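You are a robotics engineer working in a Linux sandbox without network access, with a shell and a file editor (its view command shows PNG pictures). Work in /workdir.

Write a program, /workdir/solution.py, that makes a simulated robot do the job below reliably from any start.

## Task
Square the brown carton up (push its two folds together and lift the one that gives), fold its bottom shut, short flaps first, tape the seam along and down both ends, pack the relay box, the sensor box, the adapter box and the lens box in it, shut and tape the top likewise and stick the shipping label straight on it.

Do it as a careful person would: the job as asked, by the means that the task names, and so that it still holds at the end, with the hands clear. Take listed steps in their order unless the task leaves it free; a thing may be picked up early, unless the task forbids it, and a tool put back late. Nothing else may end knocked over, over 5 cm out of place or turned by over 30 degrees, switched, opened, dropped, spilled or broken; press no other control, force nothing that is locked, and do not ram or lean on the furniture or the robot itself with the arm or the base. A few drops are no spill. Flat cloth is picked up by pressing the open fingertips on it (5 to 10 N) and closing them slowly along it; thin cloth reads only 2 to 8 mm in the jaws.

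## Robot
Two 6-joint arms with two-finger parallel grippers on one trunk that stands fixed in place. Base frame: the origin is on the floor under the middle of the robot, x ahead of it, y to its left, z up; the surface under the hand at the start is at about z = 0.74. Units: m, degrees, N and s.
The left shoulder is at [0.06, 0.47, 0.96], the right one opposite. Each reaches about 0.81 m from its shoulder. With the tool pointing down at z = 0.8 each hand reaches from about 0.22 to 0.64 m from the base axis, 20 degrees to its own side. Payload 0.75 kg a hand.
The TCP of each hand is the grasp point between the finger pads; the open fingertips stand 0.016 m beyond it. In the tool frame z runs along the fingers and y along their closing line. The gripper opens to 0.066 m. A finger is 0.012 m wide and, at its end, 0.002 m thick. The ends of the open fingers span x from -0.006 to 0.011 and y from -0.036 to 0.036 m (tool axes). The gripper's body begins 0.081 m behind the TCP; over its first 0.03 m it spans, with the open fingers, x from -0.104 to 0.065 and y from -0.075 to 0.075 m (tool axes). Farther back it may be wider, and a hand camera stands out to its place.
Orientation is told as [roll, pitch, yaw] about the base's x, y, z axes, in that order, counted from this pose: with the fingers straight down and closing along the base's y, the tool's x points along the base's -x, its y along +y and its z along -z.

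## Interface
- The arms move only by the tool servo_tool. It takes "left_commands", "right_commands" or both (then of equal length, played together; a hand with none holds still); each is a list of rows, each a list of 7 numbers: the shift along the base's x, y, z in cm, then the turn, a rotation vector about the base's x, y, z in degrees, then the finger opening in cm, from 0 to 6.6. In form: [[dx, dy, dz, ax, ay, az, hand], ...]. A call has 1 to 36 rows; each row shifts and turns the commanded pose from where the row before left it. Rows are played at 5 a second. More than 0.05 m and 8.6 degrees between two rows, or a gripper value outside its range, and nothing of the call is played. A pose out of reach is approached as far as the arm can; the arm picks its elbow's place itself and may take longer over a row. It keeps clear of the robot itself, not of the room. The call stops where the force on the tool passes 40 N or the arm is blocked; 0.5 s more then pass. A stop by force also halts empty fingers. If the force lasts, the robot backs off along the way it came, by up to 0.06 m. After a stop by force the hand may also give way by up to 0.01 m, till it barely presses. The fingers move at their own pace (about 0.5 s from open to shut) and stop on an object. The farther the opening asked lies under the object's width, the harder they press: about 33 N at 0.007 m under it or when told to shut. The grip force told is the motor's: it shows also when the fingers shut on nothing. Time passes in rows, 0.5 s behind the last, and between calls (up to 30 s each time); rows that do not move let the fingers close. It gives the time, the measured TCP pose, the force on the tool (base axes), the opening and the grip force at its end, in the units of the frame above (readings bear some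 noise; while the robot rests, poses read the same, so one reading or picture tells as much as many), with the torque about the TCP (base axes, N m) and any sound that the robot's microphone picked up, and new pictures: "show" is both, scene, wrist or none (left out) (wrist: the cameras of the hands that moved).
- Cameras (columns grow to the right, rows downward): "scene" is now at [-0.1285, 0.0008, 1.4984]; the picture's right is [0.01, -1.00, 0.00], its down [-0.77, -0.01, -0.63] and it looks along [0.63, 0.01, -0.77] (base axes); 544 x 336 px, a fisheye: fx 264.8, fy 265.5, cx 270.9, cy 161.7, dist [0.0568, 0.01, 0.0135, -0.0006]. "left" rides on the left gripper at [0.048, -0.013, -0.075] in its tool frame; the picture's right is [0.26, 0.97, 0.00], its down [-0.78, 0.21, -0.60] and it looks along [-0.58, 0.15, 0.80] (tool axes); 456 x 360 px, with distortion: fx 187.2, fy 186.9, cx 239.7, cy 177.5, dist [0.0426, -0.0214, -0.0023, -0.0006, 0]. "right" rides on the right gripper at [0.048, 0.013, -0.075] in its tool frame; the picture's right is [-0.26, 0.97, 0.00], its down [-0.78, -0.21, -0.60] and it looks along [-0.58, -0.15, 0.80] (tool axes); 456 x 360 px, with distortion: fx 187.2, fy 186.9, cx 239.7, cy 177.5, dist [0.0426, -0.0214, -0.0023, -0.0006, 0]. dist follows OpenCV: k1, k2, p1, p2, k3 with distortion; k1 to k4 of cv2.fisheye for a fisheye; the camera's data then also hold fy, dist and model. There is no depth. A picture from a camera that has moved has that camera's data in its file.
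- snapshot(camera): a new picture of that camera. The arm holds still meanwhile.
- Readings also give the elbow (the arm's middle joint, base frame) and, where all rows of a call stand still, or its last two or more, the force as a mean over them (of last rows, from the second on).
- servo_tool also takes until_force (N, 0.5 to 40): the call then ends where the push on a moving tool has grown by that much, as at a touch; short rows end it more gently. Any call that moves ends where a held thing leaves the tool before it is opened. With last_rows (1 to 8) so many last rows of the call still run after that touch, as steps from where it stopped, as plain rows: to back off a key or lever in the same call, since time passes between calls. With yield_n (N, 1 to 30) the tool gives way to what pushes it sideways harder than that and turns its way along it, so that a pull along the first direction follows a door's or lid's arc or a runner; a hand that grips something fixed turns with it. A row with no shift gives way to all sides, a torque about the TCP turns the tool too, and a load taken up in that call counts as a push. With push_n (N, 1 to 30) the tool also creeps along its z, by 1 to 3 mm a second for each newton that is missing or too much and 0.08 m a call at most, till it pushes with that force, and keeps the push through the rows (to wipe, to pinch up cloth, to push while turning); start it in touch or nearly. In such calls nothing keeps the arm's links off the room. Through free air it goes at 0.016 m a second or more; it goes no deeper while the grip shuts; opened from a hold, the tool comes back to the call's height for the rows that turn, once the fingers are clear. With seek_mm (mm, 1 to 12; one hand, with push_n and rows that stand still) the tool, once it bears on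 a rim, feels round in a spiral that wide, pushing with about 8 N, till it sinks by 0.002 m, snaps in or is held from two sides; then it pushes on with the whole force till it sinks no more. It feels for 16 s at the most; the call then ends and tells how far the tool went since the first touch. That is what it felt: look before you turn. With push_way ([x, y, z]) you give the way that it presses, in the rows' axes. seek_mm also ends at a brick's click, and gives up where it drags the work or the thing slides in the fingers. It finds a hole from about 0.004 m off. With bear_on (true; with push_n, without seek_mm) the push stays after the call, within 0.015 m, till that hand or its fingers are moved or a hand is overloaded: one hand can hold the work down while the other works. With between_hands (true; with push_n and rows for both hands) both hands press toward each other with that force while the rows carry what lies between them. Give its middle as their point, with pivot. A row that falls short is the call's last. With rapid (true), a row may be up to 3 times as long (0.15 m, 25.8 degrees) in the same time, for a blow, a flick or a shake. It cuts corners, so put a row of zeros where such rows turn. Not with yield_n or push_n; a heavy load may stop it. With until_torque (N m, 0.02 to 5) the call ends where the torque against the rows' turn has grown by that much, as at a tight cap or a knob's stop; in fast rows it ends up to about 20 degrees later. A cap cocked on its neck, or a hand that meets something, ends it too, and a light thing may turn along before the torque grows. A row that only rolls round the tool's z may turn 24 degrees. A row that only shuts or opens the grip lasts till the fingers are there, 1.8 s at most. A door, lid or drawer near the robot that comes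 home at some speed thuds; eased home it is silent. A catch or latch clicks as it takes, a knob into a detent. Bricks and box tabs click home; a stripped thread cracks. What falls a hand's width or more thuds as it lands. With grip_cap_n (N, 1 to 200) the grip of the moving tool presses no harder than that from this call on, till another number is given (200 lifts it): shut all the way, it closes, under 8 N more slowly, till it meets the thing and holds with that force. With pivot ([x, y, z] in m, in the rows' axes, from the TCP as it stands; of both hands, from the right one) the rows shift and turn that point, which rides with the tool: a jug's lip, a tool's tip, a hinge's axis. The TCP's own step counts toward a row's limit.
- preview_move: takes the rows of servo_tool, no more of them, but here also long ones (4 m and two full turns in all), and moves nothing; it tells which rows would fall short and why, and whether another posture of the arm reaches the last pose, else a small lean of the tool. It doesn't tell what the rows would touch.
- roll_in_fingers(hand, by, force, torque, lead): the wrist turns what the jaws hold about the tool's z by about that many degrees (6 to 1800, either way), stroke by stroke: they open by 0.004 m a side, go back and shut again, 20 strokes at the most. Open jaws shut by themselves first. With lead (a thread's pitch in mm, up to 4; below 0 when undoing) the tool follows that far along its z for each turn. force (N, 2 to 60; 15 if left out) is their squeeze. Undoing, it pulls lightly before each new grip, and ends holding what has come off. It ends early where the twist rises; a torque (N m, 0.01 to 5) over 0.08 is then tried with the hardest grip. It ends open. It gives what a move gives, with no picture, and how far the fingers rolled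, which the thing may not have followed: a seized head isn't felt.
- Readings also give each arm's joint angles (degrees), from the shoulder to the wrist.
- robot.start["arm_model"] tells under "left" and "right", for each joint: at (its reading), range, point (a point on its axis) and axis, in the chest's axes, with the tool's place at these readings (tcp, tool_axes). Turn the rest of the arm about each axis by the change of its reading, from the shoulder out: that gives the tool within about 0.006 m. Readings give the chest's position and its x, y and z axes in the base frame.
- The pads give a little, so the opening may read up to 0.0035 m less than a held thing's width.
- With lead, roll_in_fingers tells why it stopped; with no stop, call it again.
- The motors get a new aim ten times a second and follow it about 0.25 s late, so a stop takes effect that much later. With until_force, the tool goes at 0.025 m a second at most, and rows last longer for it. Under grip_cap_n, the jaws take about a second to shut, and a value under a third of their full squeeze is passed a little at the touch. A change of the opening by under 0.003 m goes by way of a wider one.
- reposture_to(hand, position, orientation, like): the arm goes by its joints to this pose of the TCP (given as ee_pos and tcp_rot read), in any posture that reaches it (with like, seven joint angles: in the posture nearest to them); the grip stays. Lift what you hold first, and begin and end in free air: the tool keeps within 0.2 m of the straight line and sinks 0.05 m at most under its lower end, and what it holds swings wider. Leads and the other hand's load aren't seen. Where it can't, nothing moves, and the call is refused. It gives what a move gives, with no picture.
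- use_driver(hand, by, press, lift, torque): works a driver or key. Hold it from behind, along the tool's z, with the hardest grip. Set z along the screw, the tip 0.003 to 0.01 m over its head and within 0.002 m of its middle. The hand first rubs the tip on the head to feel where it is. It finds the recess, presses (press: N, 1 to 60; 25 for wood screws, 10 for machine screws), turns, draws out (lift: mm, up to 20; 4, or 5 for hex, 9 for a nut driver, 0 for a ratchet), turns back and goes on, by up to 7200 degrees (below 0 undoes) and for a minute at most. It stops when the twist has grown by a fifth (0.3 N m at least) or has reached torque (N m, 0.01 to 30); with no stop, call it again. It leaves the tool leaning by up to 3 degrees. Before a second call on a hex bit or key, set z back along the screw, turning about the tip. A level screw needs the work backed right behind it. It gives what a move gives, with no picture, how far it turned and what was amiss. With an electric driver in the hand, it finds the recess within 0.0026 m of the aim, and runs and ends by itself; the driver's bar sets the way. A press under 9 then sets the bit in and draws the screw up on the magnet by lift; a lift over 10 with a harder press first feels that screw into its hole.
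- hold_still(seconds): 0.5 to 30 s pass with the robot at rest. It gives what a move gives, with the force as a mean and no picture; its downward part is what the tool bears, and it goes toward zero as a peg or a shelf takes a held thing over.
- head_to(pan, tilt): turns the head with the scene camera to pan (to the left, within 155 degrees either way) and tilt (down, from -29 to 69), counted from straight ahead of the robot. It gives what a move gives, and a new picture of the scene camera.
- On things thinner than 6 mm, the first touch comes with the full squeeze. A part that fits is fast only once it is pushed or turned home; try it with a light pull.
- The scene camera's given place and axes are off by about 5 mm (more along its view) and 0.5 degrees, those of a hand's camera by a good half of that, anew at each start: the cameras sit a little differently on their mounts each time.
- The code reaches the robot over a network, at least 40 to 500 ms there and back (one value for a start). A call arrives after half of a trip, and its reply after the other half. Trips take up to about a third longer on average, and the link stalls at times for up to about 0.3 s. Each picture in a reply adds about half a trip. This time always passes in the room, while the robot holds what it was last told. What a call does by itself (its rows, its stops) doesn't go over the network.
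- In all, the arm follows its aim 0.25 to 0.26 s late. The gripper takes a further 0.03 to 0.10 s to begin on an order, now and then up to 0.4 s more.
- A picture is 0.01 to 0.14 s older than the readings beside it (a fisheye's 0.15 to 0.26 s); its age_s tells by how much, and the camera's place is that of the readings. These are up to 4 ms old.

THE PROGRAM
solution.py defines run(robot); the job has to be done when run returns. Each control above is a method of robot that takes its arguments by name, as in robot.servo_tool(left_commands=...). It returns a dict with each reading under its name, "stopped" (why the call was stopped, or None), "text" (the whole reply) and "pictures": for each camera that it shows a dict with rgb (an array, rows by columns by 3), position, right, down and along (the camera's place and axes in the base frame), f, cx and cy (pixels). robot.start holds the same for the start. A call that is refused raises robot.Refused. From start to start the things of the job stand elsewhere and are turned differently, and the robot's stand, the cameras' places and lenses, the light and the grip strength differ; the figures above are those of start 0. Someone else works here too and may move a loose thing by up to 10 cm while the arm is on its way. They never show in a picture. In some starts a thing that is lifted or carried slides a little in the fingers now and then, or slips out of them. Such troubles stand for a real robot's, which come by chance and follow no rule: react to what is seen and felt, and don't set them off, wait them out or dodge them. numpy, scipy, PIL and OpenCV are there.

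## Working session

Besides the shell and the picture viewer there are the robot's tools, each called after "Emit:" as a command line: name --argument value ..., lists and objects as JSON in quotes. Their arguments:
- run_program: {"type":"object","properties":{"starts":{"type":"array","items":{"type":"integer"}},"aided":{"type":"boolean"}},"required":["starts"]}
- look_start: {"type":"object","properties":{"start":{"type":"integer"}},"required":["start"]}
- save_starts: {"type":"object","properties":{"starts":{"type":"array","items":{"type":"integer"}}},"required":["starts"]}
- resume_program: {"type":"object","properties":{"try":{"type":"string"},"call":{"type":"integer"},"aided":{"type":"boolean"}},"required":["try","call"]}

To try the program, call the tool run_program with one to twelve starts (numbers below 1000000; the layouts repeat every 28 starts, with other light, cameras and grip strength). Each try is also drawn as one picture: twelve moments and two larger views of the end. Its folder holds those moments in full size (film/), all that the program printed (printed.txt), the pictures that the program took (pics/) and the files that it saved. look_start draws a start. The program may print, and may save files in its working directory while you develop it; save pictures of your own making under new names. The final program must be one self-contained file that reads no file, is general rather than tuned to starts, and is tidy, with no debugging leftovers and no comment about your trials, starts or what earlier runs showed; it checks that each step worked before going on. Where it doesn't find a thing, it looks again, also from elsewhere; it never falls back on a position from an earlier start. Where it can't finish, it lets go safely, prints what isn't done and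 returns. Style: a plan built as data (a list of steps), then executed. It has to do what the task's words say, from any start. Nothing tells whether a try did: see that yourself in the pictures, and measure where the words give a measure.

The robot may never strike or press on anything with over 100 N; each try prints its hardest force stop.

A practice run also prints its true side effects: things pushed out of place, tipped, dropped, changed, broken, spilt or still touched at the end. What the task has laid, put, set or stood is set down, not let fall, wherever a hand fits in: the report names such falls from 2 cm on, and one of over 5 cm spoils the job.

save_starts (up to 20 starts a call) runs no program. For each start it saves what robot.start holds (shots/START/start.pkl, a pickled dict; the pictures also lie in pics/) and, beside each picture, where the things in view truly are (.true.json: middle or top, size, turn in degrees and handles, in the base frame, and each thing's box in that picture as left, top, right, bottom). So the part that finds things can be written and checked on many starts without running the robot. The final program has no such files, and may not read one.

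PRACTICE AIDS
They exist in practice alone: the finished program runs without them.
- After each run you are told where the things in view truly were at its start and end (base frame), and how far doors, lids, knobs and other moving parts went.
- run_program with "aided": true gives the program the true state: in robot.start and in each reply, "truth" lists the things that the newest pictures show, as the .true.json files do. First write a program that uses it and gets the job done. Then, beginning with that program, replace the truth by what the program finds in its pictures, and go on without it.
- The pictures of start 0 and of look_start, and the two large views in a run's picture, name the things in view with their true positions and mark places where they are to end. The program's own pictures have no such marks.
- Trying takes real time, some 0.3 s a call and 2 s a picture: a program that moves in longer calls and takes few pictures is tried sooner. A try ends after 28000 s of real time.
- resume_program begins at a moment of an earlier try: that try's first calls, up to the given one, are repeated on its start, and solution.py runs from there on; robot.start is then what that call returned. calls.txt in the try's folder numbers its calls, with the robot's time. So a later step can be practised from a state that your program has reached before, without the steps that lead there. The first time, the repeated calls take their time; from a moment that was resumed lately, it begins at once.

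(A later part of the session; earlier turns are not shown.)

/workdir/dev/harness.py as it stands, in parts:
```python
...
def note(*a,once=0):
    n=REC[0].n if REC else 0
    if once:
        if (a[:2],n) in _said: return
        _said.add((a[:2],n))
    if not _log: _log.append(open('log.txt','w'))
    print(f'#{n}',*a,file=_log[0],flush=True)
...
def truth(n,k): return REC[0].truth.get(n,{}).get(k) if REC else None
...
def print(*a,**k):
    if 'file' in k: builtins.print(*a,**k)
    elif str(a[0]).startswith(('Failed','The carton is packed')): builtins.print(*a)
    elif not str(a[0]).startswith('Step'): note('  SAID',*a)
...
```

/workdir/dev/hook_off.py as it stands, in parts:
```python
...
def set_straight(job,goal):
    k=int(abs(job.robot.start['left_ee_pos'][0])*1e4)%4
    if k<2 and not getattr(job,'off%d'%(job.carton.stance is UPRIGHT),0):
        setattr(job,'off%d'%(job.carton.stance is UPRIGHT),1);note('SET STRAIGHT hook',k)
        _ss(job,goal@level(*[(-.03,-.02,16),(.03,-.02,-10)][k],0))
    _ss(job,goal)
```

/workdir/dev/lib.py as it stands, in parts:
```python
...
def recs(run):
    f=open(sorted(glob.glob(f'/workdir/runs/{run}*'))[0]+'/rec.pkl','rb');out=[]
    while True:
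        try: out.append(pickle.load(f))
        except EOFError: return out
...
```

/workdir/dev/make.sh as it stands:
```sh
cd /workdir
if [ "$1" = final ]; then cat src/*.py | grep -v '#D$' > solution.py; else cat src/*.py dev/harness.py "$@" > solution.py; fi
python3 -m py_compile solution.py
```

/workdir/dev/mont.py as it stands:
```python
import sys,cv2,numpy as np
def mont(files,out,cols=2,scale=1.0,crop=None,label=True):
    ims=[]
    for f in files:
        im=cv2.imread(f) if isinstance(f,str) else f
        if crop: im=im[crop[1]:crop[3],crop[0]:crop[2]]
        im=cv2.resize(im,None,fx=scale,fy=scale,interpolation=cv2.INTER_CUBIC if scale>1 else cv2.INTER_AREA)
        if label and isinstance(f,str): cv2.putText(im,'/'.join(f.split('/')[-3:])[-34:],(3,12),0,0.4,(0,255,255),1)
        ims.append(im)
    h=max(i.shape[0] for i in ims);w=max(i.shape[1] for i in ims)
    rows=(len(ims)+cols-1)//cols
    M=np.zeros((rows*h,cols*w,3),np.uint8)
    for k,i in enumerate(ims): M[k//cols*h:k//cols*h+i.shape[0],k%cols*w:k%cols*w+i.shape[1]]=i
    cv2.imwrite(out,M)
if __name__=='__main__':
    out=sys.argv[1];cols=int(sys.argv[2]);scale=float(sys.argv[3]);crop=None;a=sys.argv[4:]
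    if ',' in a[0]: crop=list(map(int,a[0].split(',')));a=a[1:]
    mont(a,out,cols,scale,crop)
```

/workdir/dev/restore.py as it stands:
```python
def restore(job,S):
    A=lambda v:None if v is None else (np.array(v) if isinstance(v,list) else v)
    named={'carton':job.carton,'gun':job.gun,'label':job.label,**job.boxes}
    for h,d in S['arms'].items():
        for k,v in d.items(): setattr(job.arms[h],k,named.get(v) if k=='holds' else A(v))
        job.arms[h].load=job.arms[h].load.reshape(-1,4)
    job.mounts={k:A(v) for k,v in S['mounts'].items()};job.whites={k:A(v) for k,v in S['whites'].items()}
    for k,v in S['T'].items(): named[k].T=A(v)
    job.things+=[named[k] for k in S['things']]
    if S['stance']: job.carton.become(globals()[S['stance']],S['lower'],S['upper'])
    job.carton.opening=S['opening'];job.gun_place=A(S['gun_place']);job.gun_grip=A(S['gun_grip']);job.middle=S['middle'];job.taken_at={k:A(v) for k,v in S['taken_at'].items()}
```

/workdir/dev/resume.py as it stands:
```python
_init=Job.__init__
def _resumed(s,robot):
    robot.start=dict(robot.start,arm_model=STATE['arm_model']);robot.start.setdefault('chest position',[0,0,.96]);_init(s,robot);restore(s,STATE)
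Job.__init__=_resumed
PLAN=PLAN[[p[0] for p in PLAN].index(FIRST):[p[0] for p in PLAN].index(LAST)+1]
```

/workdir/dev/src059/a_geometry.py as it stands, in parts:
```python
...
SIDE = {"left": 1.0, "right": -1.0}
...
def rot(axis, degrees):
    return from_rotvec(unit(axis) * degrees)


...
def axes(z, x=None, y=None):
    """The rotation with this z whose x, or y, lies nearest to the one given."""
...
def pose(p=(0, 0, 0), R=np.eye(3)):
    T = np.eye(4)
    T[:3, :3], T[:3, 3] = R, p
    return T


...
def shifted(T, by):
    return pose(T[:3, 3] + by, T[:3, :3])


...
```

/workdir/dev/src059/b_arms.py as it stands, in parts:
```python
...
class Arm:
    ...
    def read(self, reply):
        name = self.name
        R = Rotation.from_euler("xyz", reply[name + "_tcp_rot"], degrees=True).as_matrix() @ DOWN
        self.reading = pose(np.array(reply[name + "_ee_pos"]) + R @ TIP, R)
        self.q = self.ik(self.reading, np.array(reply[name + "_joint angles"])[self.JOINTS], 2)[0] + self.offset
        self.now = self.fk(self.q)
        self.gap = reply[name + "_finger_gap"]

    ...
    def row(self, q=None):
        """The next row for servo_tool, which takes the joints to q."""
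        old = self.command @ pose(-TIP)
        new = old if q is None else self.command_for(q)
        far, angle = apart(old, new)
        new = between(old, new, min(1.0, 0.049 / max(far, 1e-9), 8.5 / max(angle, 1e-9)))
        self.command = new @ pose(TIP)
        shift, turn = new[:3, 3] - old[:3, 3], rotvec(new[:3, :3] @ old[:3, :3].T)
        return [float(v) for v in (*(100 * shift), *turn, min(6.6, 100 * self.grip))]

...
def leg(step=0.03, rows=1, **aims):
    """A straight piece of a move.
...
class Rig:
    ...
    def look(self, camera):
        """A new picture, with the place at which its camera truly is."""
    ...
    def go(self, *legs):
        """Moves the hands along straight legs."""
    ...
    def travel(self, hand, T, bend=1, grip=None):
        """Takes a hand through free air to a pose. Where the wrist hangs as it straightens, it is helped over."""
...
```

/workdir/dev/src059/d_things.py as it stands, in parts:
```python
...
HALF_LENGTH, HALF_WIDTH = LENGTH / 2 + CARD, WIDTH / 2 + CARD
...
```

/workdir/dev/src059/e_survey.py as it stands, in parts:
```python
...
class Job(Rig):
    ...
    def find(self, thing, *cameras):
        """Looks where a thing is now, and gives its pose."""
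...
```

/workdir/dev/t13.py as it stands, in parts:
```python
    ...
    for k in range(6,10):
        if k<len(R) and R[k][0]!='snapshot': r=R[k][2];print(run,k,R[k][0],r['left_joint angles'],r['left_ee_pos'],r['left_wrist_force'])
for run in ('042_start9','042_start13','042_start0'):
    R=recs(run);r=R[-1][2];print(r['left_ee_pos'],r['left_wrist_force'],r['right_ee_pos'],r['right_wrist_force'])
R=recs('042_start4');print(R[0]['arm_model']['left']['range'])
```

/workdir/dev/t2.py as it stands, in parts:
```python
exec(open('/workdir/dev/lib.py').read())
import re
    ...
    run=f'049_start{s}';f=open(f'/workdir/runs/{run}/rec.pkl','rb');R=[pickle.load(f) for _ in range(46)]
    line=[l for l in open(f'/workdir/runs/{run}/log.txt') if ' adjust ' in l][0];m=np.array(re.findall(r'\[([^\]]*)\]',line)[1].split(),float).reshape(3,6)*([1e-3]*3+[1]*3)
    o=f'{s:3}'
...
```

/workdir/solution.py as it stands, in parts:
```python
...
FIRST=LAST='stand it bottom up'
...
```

```bash
cd /workdir; cp dev/src059/f_carton.py src/f_carton.py; cat > /tmp/t.py <<'E'
exec(open('/workdir/dev/lib.py').read())
for d in sorted(glob.glob('/workdir/runs/05[014]_start*'))+['/workdir/runs/060_start90']:
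    L=open(d+'/log.txt').read().split('\n');R=recs(d.split('/')[-1])
    out=[]
    for key in ('== stand it','== turn the carton upright'):
        i=[l for l in L if key in l]
        if not i: continue
        n=int(i[0].split()[0][1:]);k=next(k for k in range(n+1,len(R)) if R[k][0]=='servo_tool' and len(R[k][1])==2)
        r=R[k][2];r2=R[k+1][2] if R[k+1][0]=='servo_tool' else R[k+2][2]
        gap=lambda r:np.linalg.norm(np.subtract(r['left_ee_pos'],r['right_ee_pos']))*1000
        out.append('F %3.0f %3.0f dz%3.0f | then %3.0f %3.0f gap %.0f %.0f'%(r['left_wrist_force'][1],r['right_wrist_force'][1],1000*(r['left_ee_pos'][2]-r['right_ee_pos'][2]),r2['left_wrist_force'][1],r2['right_wrist_force'][1],gap(r),gap(r2)))
    print(d[-11:],'   ||   '.join(out))
E
python3 /tmp/t.py
```

```text
050_start10 F  22 -20 dz -2 | then  11 -15 gap 250 256   ||   F  21 -17 dz  6 | then   5  -9 gap 249 259
050_start11 F  20 -15 dz 15 | then   8 -11 gap 238 236   ||   F  20 -16 dz 15 | then   4  -8 gap 236 236
050_start13 F  24 -19 dz -6 | then   9 -14 gap 253 254   ||   F  25 -20 dz-10 | then   8 -13 gap 248 258
050_start14 F  22 -20 dz 19 | then  10 -12 gap 248 259   ||   F  24 -19 dz 10 | then   8 -12 gap 238 260
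050_start15 F  20 -18 dz  8 | then   9 -16 gap 244 239   ||   F  19 -16 dz 11 | then   3  -7 gap 239 241
050_start17 F  22 -20 dz  1 | then  12 -18 gap 251 257   ||   F  22 -17 dz  1 | then   7 -12 gap 247 260
050_start18 F  24 -18 dz  4 | then  12 -15 gap 251 259   ||   F  25 -20 dz  3 | then   7 -13 gap 244 262
050_start19 F  21 -18 dz 10 | then  12 -18 gap 253 259   ||   F  20 -17 dz  5 | then   6 -11 gap 247 262
/050_start4 F  23 -19 dz -7 | then   9 -14 gap 254 259   ||   F  25 -20 dz -7 | then   6 -12 gap 248 263
/050_start5 F  19 -18 dz  8 | then  10 -12 gap 246 242   ||   F  23 -17 dz  9 | then   4  -8 gap 243 244
/050_start6 F  21 -17 dz  5 | then   8 -15 gap 248 245   ||   F  19 -18 dz  2 | then   3  -6 gap 244 247
/050_start8 F  22 -20 dz -4 | then  10 -16 gap 250 256   ||   F  20 -19 dz -3 | then   6  -9 gap 247 260
051_start11 F  19 -17 dz 13 | then   8 -12 gap 238 236   ||   F  21 -17 dz 12 | then   4  -8 gap 237 236
051_start17 F  25 -19 dz  0 | then  11 -13 gap 251 257
051_start20 F  20 -17 dz -1 | then   8 -11 gap 235 237   ||   F  16 -16 dz  5 | then   3  -7 gap 235 236
051_start28 F  20 -14 dz -5 | then   8 -13 gap 238 241
051_start30 F  24 -21 dz  6 | then  12 -16 gap 258 260   ||   F  23 -18 dz  2 | then   7 -11 gap 250 265
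051_start31 F  22 -18 dz-11 | then  11 -14 gap 247 258   ||   F  23 -18 dz -5 | then   7 -11 gap 244 260
051_start35 F  22 -16 dz  1 | then  10 -12 gap 248 249   ||   F  17 -17 dz  4 | then   3  -6 gap 245 251
051_start36 F  23 -22 dz -3 | then  11 -17 gap 250 256   ||   F  22 -18 dz -4 | then   6 -12 gap 247 260
051_start42 F  20 -15 dz 15 | then   9 -11 gap 248 260   ||   F  20 -17 dz 13 | then   6 -10 gap 239 260
051_start44 F  22 -19 dz-15 | then  12 -19 gap 243 258
054_start56 F  21 -18 dz -8 | then   9 -15 gap 237 241   ||   F  24 -20 dz -3 | then   6 -10 gap 238 241
054_start57 F  20 -20 dz -7 | then  12 -16 gap 237 239
054_start58 F  21 -19 dz  4 | then  14 -16 gap 258 261   ||   F  24 -20 dz  1 | then   8 -12 gap 250 265
054_start59 F  23 -18 dz-10 | then  10 -13 gap 247 258   ||   F  21 -19 dz -7 | then   6 -11 gap 245 261
054_start60 F  26 -20 dz -5 | then   9 -17 gap 253 258   ||   F  23 -18 dz-10 | then   7 -12 gap 249 263
054_start63 F  23 -17 dz -2 | then   9 -10 gap 248 249   ||   F  18 -17 dz  2 | then   4  -6 gap 244 251
054_start64 F  20 -19 dz -4 | then  10 -16 gap 251 256   ||   F  21 -18 dz -5 | then   7 -11 gap 247 260
054_start65 F  18 -15 dz  1 | then   9 -11 gap 243 245   ||   F  20 -15 dz  4 | then   5  -8 gap 241 246
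054_start67 F  16 -18 dz 10 | then   9 -16 gap 242 236   ||   F  21 -17 dz 15 | then   5  -9 gap 236 236
054_start69 F  21 -18 dz -4 | then  10 -16 gap 253 254   ||   F  22 -17 dz -7 | then   5 -10 gap 248 258
054_start72 F  22 -17 dz-19 | then   1  -7 gap 244 242
054_start73 F  22 -18 dz  1 | then  10 -15 gap 251 256   ||   F  23 -18 dz  3 | then   8 -11 gap 247 260
060_start90 F  21 -16 dz  6 | then   6  -9 gap 247 245
```

```bash
cd /workdir; python3 dev/mont.py /tmp/a.png 2 3.6 180,105,400,235 runs/061_start72/pics/102_scene.png runs/061_start72/pics/104_scene.png $(ls runs/060_start90/pics/*_scene.png | tail -5 | head -1) runs/062_start72/pics/104_scene.png; grep adjust runs/054_start72/log.txt runs/060_start90/log.txt | cut -c1-330
```

```text
runs/054_start72/log.txt:#38 adjust [-1.   -0.03  0.04  0.89 -0.73  1.63  1.21  0.01  0.01 -2.28 -3.96 -0.43] [-1.3  1.3 -2.2 -0.2  0.   0.   2.6 -0.7 -5.2  0.   0.2  0.1  3.5  0.4  0.9 -0.   0.6 -0.5] [-0.02 -0.16  0.03] {'left': np.float64(0.99), 'right': np.float64(0.98), 'scene': np.float64(0.98)} (406.1 -65.6 740.0 y-27.7)
runs/060_start90/log.txt:#37 adjust [ 0.48 -0.01 -0.4   1.73 -1.19  1.3  -0.82  0.11 -0.19  0.31  2.2   2.87] [-0.3  2.1  4.4 -0.2  0.1  0.1 -0.6  0.   2.5 -0.1 -0.1 -0.  -0.4  1.5  1.3 -0.1 -0.1  0.2] [0.09 0.17 0.05] {'left': np.float64(0.94), 'right': np.float64(0.9), 'scene': np.float64(0.99)} (386.6 -51.0 740.0 y-13.7)[ WARN:0@0.066] global loadsave.cpp:275 findDecoder imread_('runs/062_start72/pics/104_scene.png'): can't open/read file: check file path/integrity
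Traceback (most recent call last):
  File "/workdir/dev/mont.py", line 18, in <module>
    mont(a,out,cols,scale,crop)
    ~~~~^^^^^^^^^^^^^^^^^^^^^^^
  File "/workdir/dev/mont.py", line 6, in mont
    if crop: im=im[crop[1]:crop[3],crop[0]:crop[2]]
                ~~^^^^^^^^^^^^^^^^^^^^^^^^^^^^^^^^^
TypeError: 'NoneType' object is not subscriptable
```

View /tmp/a.png

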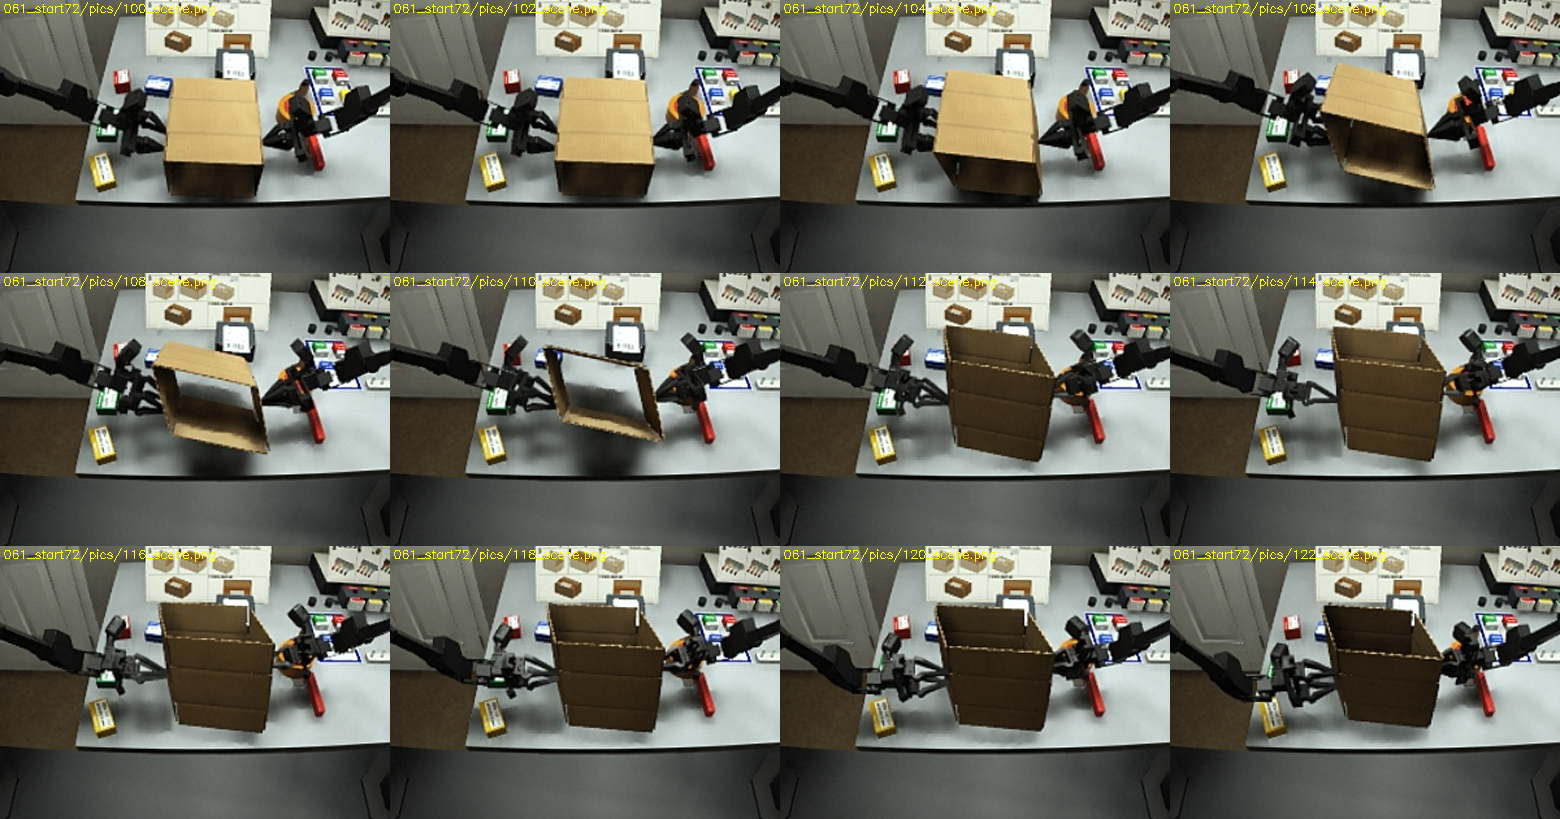

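```bash
cd /workdir; python3 dev/mont.py /tmp/a.png 2 3.4 180,105,400,235 runs/061_start72/pics/102_scene.png runs/061_start72/pics/104_scene.png $(ls runs/060_start90/pics/*_scene.png | tail -5 | head -1) $(ls runs/062_start72/pics/*_scene.png | grep -v 000_ | sed -n 4p)
```

```text
(no output)
```

View /tmp/a.png

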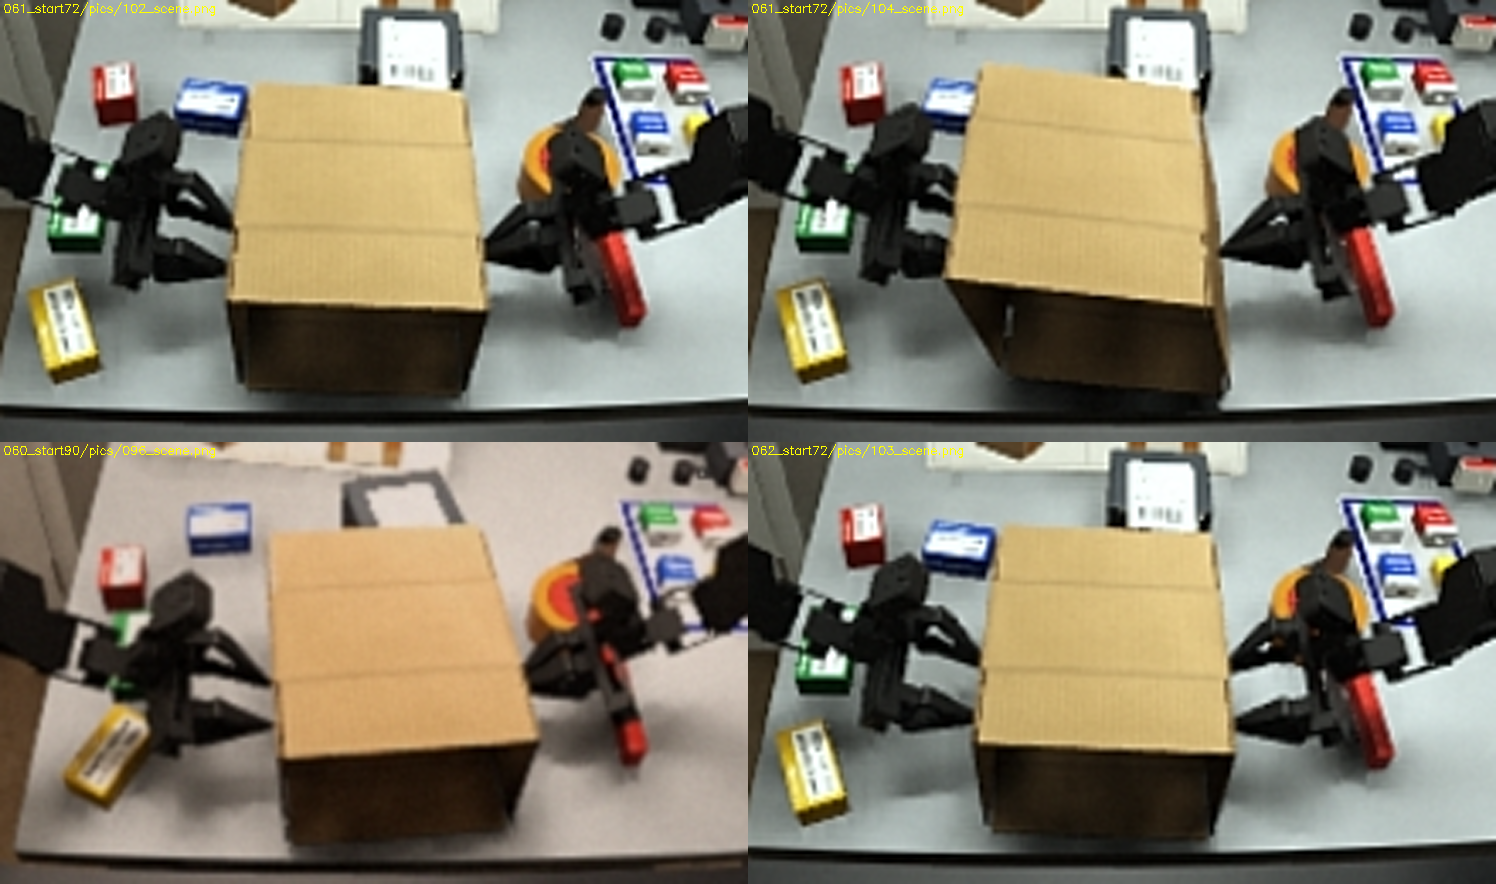

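```bash
cd /workdir; cat > /tmp/h2.py <<'E'
def trial(job):
  carton=job.carton
  for force,dl,dr,tilt,gl,step in VAR:
    def hands(T0,lift,gap):
        T=T0@pose([0,0,HALF_WIDTH+lift]);aims={}
        for hand,side in SIDE.items():
            R=axes(rot(Z,tilt*side)@(-side*Y),y=Z*side);edge=0.006*R[:,0]*np.sign(R[1,0]*side)*min(1,abs(tilt)/5)
            aims[hand]=T@pose(np.array([-.015,0,dl if side>0 else dr])+side*(HALF_LENGTH+max(gap,-.001))*Y+edge,R)
            aims[hand+'_push']=-side*T[:3,1]*(force if gap<0 else 0)
        return aims
    def hover(T):
        for hand,grip in (('left',gl),('right',0)): job.travel(hand,shifted(hands(T,0,.03)[hand],.08*Z),grip=grip)
    if job.left.now[2,3]>.95: hover(carton.T)
    T=job.find(carton);a=truth('c left wall','now')
    job.go(leg(left_grip=gl,**hands(T,0,.025)),leg(.01,**hands(T,0,.003)),leg(rows=4,**hands(T,0,-1)))
    job.go(leg(step,**hands(T,.015,-1)),leg(rows=5,**hands(T,.015,-1)));job.look('scene')
    note('VAR',force,dl,dr,tilt,gl,step,a,'->',truth('c left wall','now'),truth('c left wall','centre'),truth('c right wall','centre'),[((x.now-x.goal)[:3,3]*1000).round().tolist() for x in job.arms.values()])
    job.go(leg(.005,**hands(T,0,-1)),leg(rows=3,**hands(T,0,.004)),leg(**hands(T,0.01,.03)),leg(**hands(T,0.06,.04)))
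VAR=[(9.5,0,0,30,.045,.015),(6,0,0,30,.045,.015),(9.5,.008,0,30,.045,.015),(9.5,0,-.01,30,.045,.015),(9.5,0,0,15,.045,.015),(9.5,0,0,30,.045,.004),(9.5,-.008,0,30,.045,.015),(9.5,0,0,30,.045,.015),(9.5,.02,0,30,.045,.015),(6,.02,0,30,.045,.015)]
PLAN=[('x',trial)];FIRST=LAST='x'
E
sh dev/make.sh dev/restore.py dev/st/060_start72_71.py /tmp/h2.py dev/resume.py
```

```text
(no output)
```

Emit:
resume_program --try "060_start72" --call 71 --aided true

```text
start 72: the program ran to its end; ended at 318 s after 65 calls; force stops 2, the hardest at 40 N; side effects: none; picture: runs/063_start72/film.png
truly, at the start (base frame, m): relay box middle [0.465, 0.231, 0.755], turned 0.0 degrees; brown carton inside top [0.394, 0.018, 0.818], turned -118.0 degrees; sensor box middle [0.311, 0.225, 0.756], turned 22.0 degrees; adapter box middle [0.615, 0.098, 0.757], turned -100.0 degrees; lens box middle [0.632, 0.215, 0.762], turned 11.0 degrees; shipping label middle [0.65, -0.138, 0.815], turned -93.0 degrees; brown carton back bottom flap middle [0.283, -0.092, 0.751], turned to 0.0 degrees (shut 90.0, open 0.0); brown carton back wall middle [0.361, -0.135, 0.751], turned to 178.0 degrees (shut 90.0, open 0.0); brown carton front bottom flap middle [0.355, 0.039, 0.742], turned to 0.0 degrees (shut 90.0, open 0.0); brown carton left bottom flap middle [0.373, 0.064, 0.748], turned to 0.0 degrees (shut 90.0, open 0.0); brown carton left wall middle [0.447, 0.024, 0.748], turned to 2.0 degrees (shut 90.0, open 0.0); brown carton back top flap middle [0.44, -0.177, 0.751], turned to 0.0 degrees (shut 90.0, open 0.0); brown carton front top flap middle [0.511, -0.045, 0.742], turned to 0.0 degrees (shut 90.0, open 0.0); brown carton left top flap middle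 [0.522, -0.017, 0.748], turned to 0.0 degrees (shut 90.0, open 0.0); red tape gun middle [0.459, -0.313, 0.769], turned 5.0 degrees
truly, at the end (base frame, m): brown carton middle [0.371, -0.042, 0.742], turned -93.0 degrees; relay box middle [0.465, 0.231, 0.755], turned 0.0 degrees; sensor box middle [0.3, 0.245, 0.756], turned 26.0 degrees; adapter box middle [0.615, 0.098, 0.757], turned -100.0 degrees; lens box middle [0.632, 0.215, 0.762], turned 11.0 degrees; shipping label middle [0.65, -0.138, 0.815], turned -93.0 degrees; brown carton right bottom flap middle [0.28, -0.143, 0.818], turned to -0.0 degrees (shut 90.0, open 0.0); brown carton right wall middle [0.365, -0.149, 0.819], turned to 89.7 degrees (shut 90.0, open 0.0); brown carton left bottom flap middle [0.293, 0.07, 0.819], turned to 0.0 degrees (shut 90.0, open 0.0); brown carton left wall middle [0.378, 0.065, 0.819], turned to 89.7 degrees (shut 90.0, open 0.0); brown carton right top flap middle [0.449, -0.154, 0.818], turned to -0.0 degrees (shut 90.0, open 0.0); brown carton back bottom flap middle [0.282, -0.037, 0.895], turned to 0.0 degrees (shut 90.0, open 0.0); brown carton back wall middle [0.371, -0.042, 0.895], turned to 90.3 degrees (shut 90.0, open 0.0); brown carton left top flap middle [0.462, 0.06, 0.819], turned to 0.0 degrees (shut 90.0, open 0.0); brown carton back top flap middle [0.46, -0.048, 0.895], turned to -0.0 degrees (shut 90.0, open 0.0); red tape gun middle [0.463, -0.314, 0.769], turned 2.0 degrees
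truly, parts that move: brown carton back bottom flap turns from 90 (shut) to 0 (open) degrees: 0 at the start, 0 to 0 on the way, 0 at the end; brown carton back wall turns from 90 (shut) to 0 (open) degrees: 178 at the start, 87.2 to 178 on the way, 90.3 at the end; brown carton front bottom flap turns from 90 (shut) to 0 (open) degrees: 0 at the start, 0 to 0.3 on the way, 0.3 at the end; brown carton left bottom flap turns from 90 (shut) to 0 (open) degrees: 0 at the start, 0 to 0 on the way, 0 at the end; brown carton left wall turns from 90 (shut) to 0 (open) degrees: 2 at the start, 2 to 92.8 on the way, 89.7 at the end; brown carton back top flap turns from 90 (shut) to 0 (open) degrees: 0 at the start, 0 to 0 on the way, -0 at the end; brown carton front top flap turns from 90 (shut) to 0 (open) degrees: 0 at the start, 0 to 0 on the way, 0 at the end; brown carton left top flap turns from 90 (shut) to 0 (open) degrees: 0 at the start, 0 to 0 on the way, 0 at the end
Failed: x
```

```bash
cd /workdir; grep "VAR\|TROU" runs/063_start72/log.txt | cut -c1-210
```

```text
#2 TROUBLE a hand could not follow its way
#14 VAR 9.5 0 0 30 0.045 0.015 92.3 -> 92.8 [0.382, 0.047, 0.834] [0.371, -0.166, 0.822] [[-0.0, 1.0, -1.0], [-1.0, -2.0, -5.0]]
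#19 VAR 6 0 0 30 0.045 0.015 89.8 -> 92.4 [0.383, 0.049, 0.832] [0.369, -0.164, 0.822] [[1.0, 2.0, -3.0], [-2.0, -1.0, -6.0]]
#24 VAR 9.5 0.008 0 30 0.045 0.015 89.9 -> 90.4 [0.381, 0.052, 0.831] [0.372, -0.161, 0.826] [[-2.0, 1.0, -5.0], [-0.0, -2.0, -5.0]]
#29 VAR 9.5 0 -0.01 30 0.045 0.015 89.4 -> 92.7 [0.384, 0.054, 0.831] [0.366, -0.158, 0.819] [[3.0, 1.0, -5.0], [-1.0, -1.0, -6.0]]
#34 VAR 9.5 0 0 15 0.045 0.015 89.0 -> 90.6 [0.384, 0.058, 0.833] [0.366, -0.155, 0.828] [[2.0, 1.0, -3.0], [-1.0, -2.0, -5.0]]
#39 VAR 9.5 0 0 30 0.045 0.004 89.5 -> 90.7 [0.379, 0.061, 0.83] [0.362, -0.152, 0.826] [[-2.0, 2.0, -4.0], [-4.0, -1.0, -5.0]]
#42 TROUBLE stopped in row 6 (left hand): the force on the tool passed its limit at 40 N
#48 VAR 9.5 0 0 30 0.045 0.015 89.8 -> 90.5 [0.378, 0.062, 0.831] [0.362, -0.152, 0.828] [[-2.0, 1.0, -5.0], [-5.0, -2.0, -5.0]]
#53 VAR 6 0 0 30 0.045 0.015 89.6 -> 91.0 [0.379, 0.063, 0.832] [0.364, -0.151, 0.826] [[-1.0, 0.0, -5.0], [-2.0, -3.0, -6.0]]
#58 VAR 9.5 0.008 0 30 0.045 0.015 89.9 -> 90.5 [0.379, 0.065, 0.831] [0.364, -0.148, 0.826] [[-1.0, 1.0, -5.0], [-2.0, -2.0, -6.0]]
#61 TROUBLE stopped in row 5 (right hand): the force on the tool passed its limit at 40 N
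```

```bash
cd /workdir && sh dev/make.sh final && cmp solution.py runs/059_start84/solution.py && echo same; wc -l solution.py; ls runs | tail -20; ls runs/059_start93
```

```text
same
2022 solution.py
056_start72
057_start72
058_start72
059_start84
059_start85
059_start86
059_start87
059_start88
059_start89
059_start90
059_start91
059_start92
059_start93
059_start94
059_start95
060_start72
060_start90
061_start72
062_start72
063_start72
calls.txt
film
film.png
pics
printed.txt
solution.py
```

```bash
cd /workdir && ls runs/059_start93/film; for s in 85 93 95; do echo == $s; cat runs/059_start$s/printed.txt | tail -30; done
```

```text
00_0s.png
01_315s.png
02_566s.png
03_659s.png
04_791s.png
05_849s.png
06_931s.png
07_1039s.png
08_1051s.png
09_1062s.png
10_1085s.png
11_1110s.png
== 85
Step 2: find the things.
Step 3: square the carton up.
Step 4: stand it bottom up.
Step 5: fold the short bottom flaps.
Step 6: fold the long bottom flaps.
Step 7: tape the bottom seam from one end.
Step 8: turn the carton a quarter round.
Step 9: turn it another quarter.
Step 10: tape the bottom seam from the other end.
Trouble: stopped in row 10 (right hand): the held thing left the tool.
Step 11: turn the carton upright.
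Step 12: spread the long top flaps.
Step 13: pack the relay box.
Step 14: pack the sensor box.
Step 15: draw the lens box near.
Step 16: pack the adapter box.
Step 17: pack the lens box.
Step 18: set the carton straight.
Step 19: fold the short top flaps.
Step 20: fold the long top flaps.
Step 21: tape the top seam from one end.
Step 22: turn the carton a quarter round.
Step 23: turn it another quarter.
Step 24: tape the top seam from the other end.
Step 25: make room for the label.
Step 26: take the label.
Step 27: stick the label on.
Step 28: look at the label.
Step 29: clear the hands.
The carton is packed, taped and labelled.
== 93
Step 2: find the things.
Step 3: square the carton up.
Step 4: stand it bottom up.
Step 5: fold the short bottom flaps.
Step 6: fold the long bottom flaps.
Step 7: tape the bottom seam from one end.
Step 8: turn the carton a quarter round.
Step 9: turn it another quarter.
Step 10: tape the bottom seam from the other end.
Step 11: turn the carton upright.
Step 12: spread the long top flaps.
Step 13: pack the relay box.
Step 14: pack the sensor box.
Step 15: draw the lens box near.
Step 16: pack the adapter box.
Step 17: pack the lens box.
Step 18: set the carton straight.
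Step 19: fold the short top flaps.
Step 20: fold the long top flaps.
Step 21: tape the top seam from one end.
Trouble: stopped in row 8 (right hand): the held thing left the tool.
Step 22: turn the carton a quarter round.
Step 23: turn it another quarter.
Step 24: tape the top seam from the other end.
Step 25: make room for the label.
Step 26: take the label.
Step 27: stick the label on.
Step 28: look at the label.
Step 29: clear the hands.
The carton is packed, taped and labelled.
== 95
Step 3: square the carton up.
Step 4: stand it bottom up.
Step 5: fold the short bottom flaps.
Step 6: fold the long bottom flaps.
Step 7: tape the bottom seam from one end.
Step 8: turn the carton a quarter round.
Step 9: turn it another quarter.
Step 10: tape the bottom seam from the other end.
Trouble: the tape has skipped a piece.
Step 11: turn the carton upright.
Step 12: spread the long top flaps.
Step 13: pack the relay box.
Step 14: pack the sensor box.
Step 15: draw the lens box near.
Step 16: pack the adapter box.
Step 17: pack the lens box.
Step 18: set the carton straight.
Step 19: fold the short top flaps.
Step 20: fold the long top flaps.
Step 21: tape the top seam from one end.
Trouble: the tape has skipped a piece.
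Step 22: turn the carton a quarter round.
Step 23: turn it another quarter.
Step 24: tape the top seam from the other end.
Step 25: make room for the label.
Step 26: take the label.
Step 27: stick the label on.
Step 28: look at the label.
Step 29: clear the hands.
The carton is packed, taped and labelled.
```

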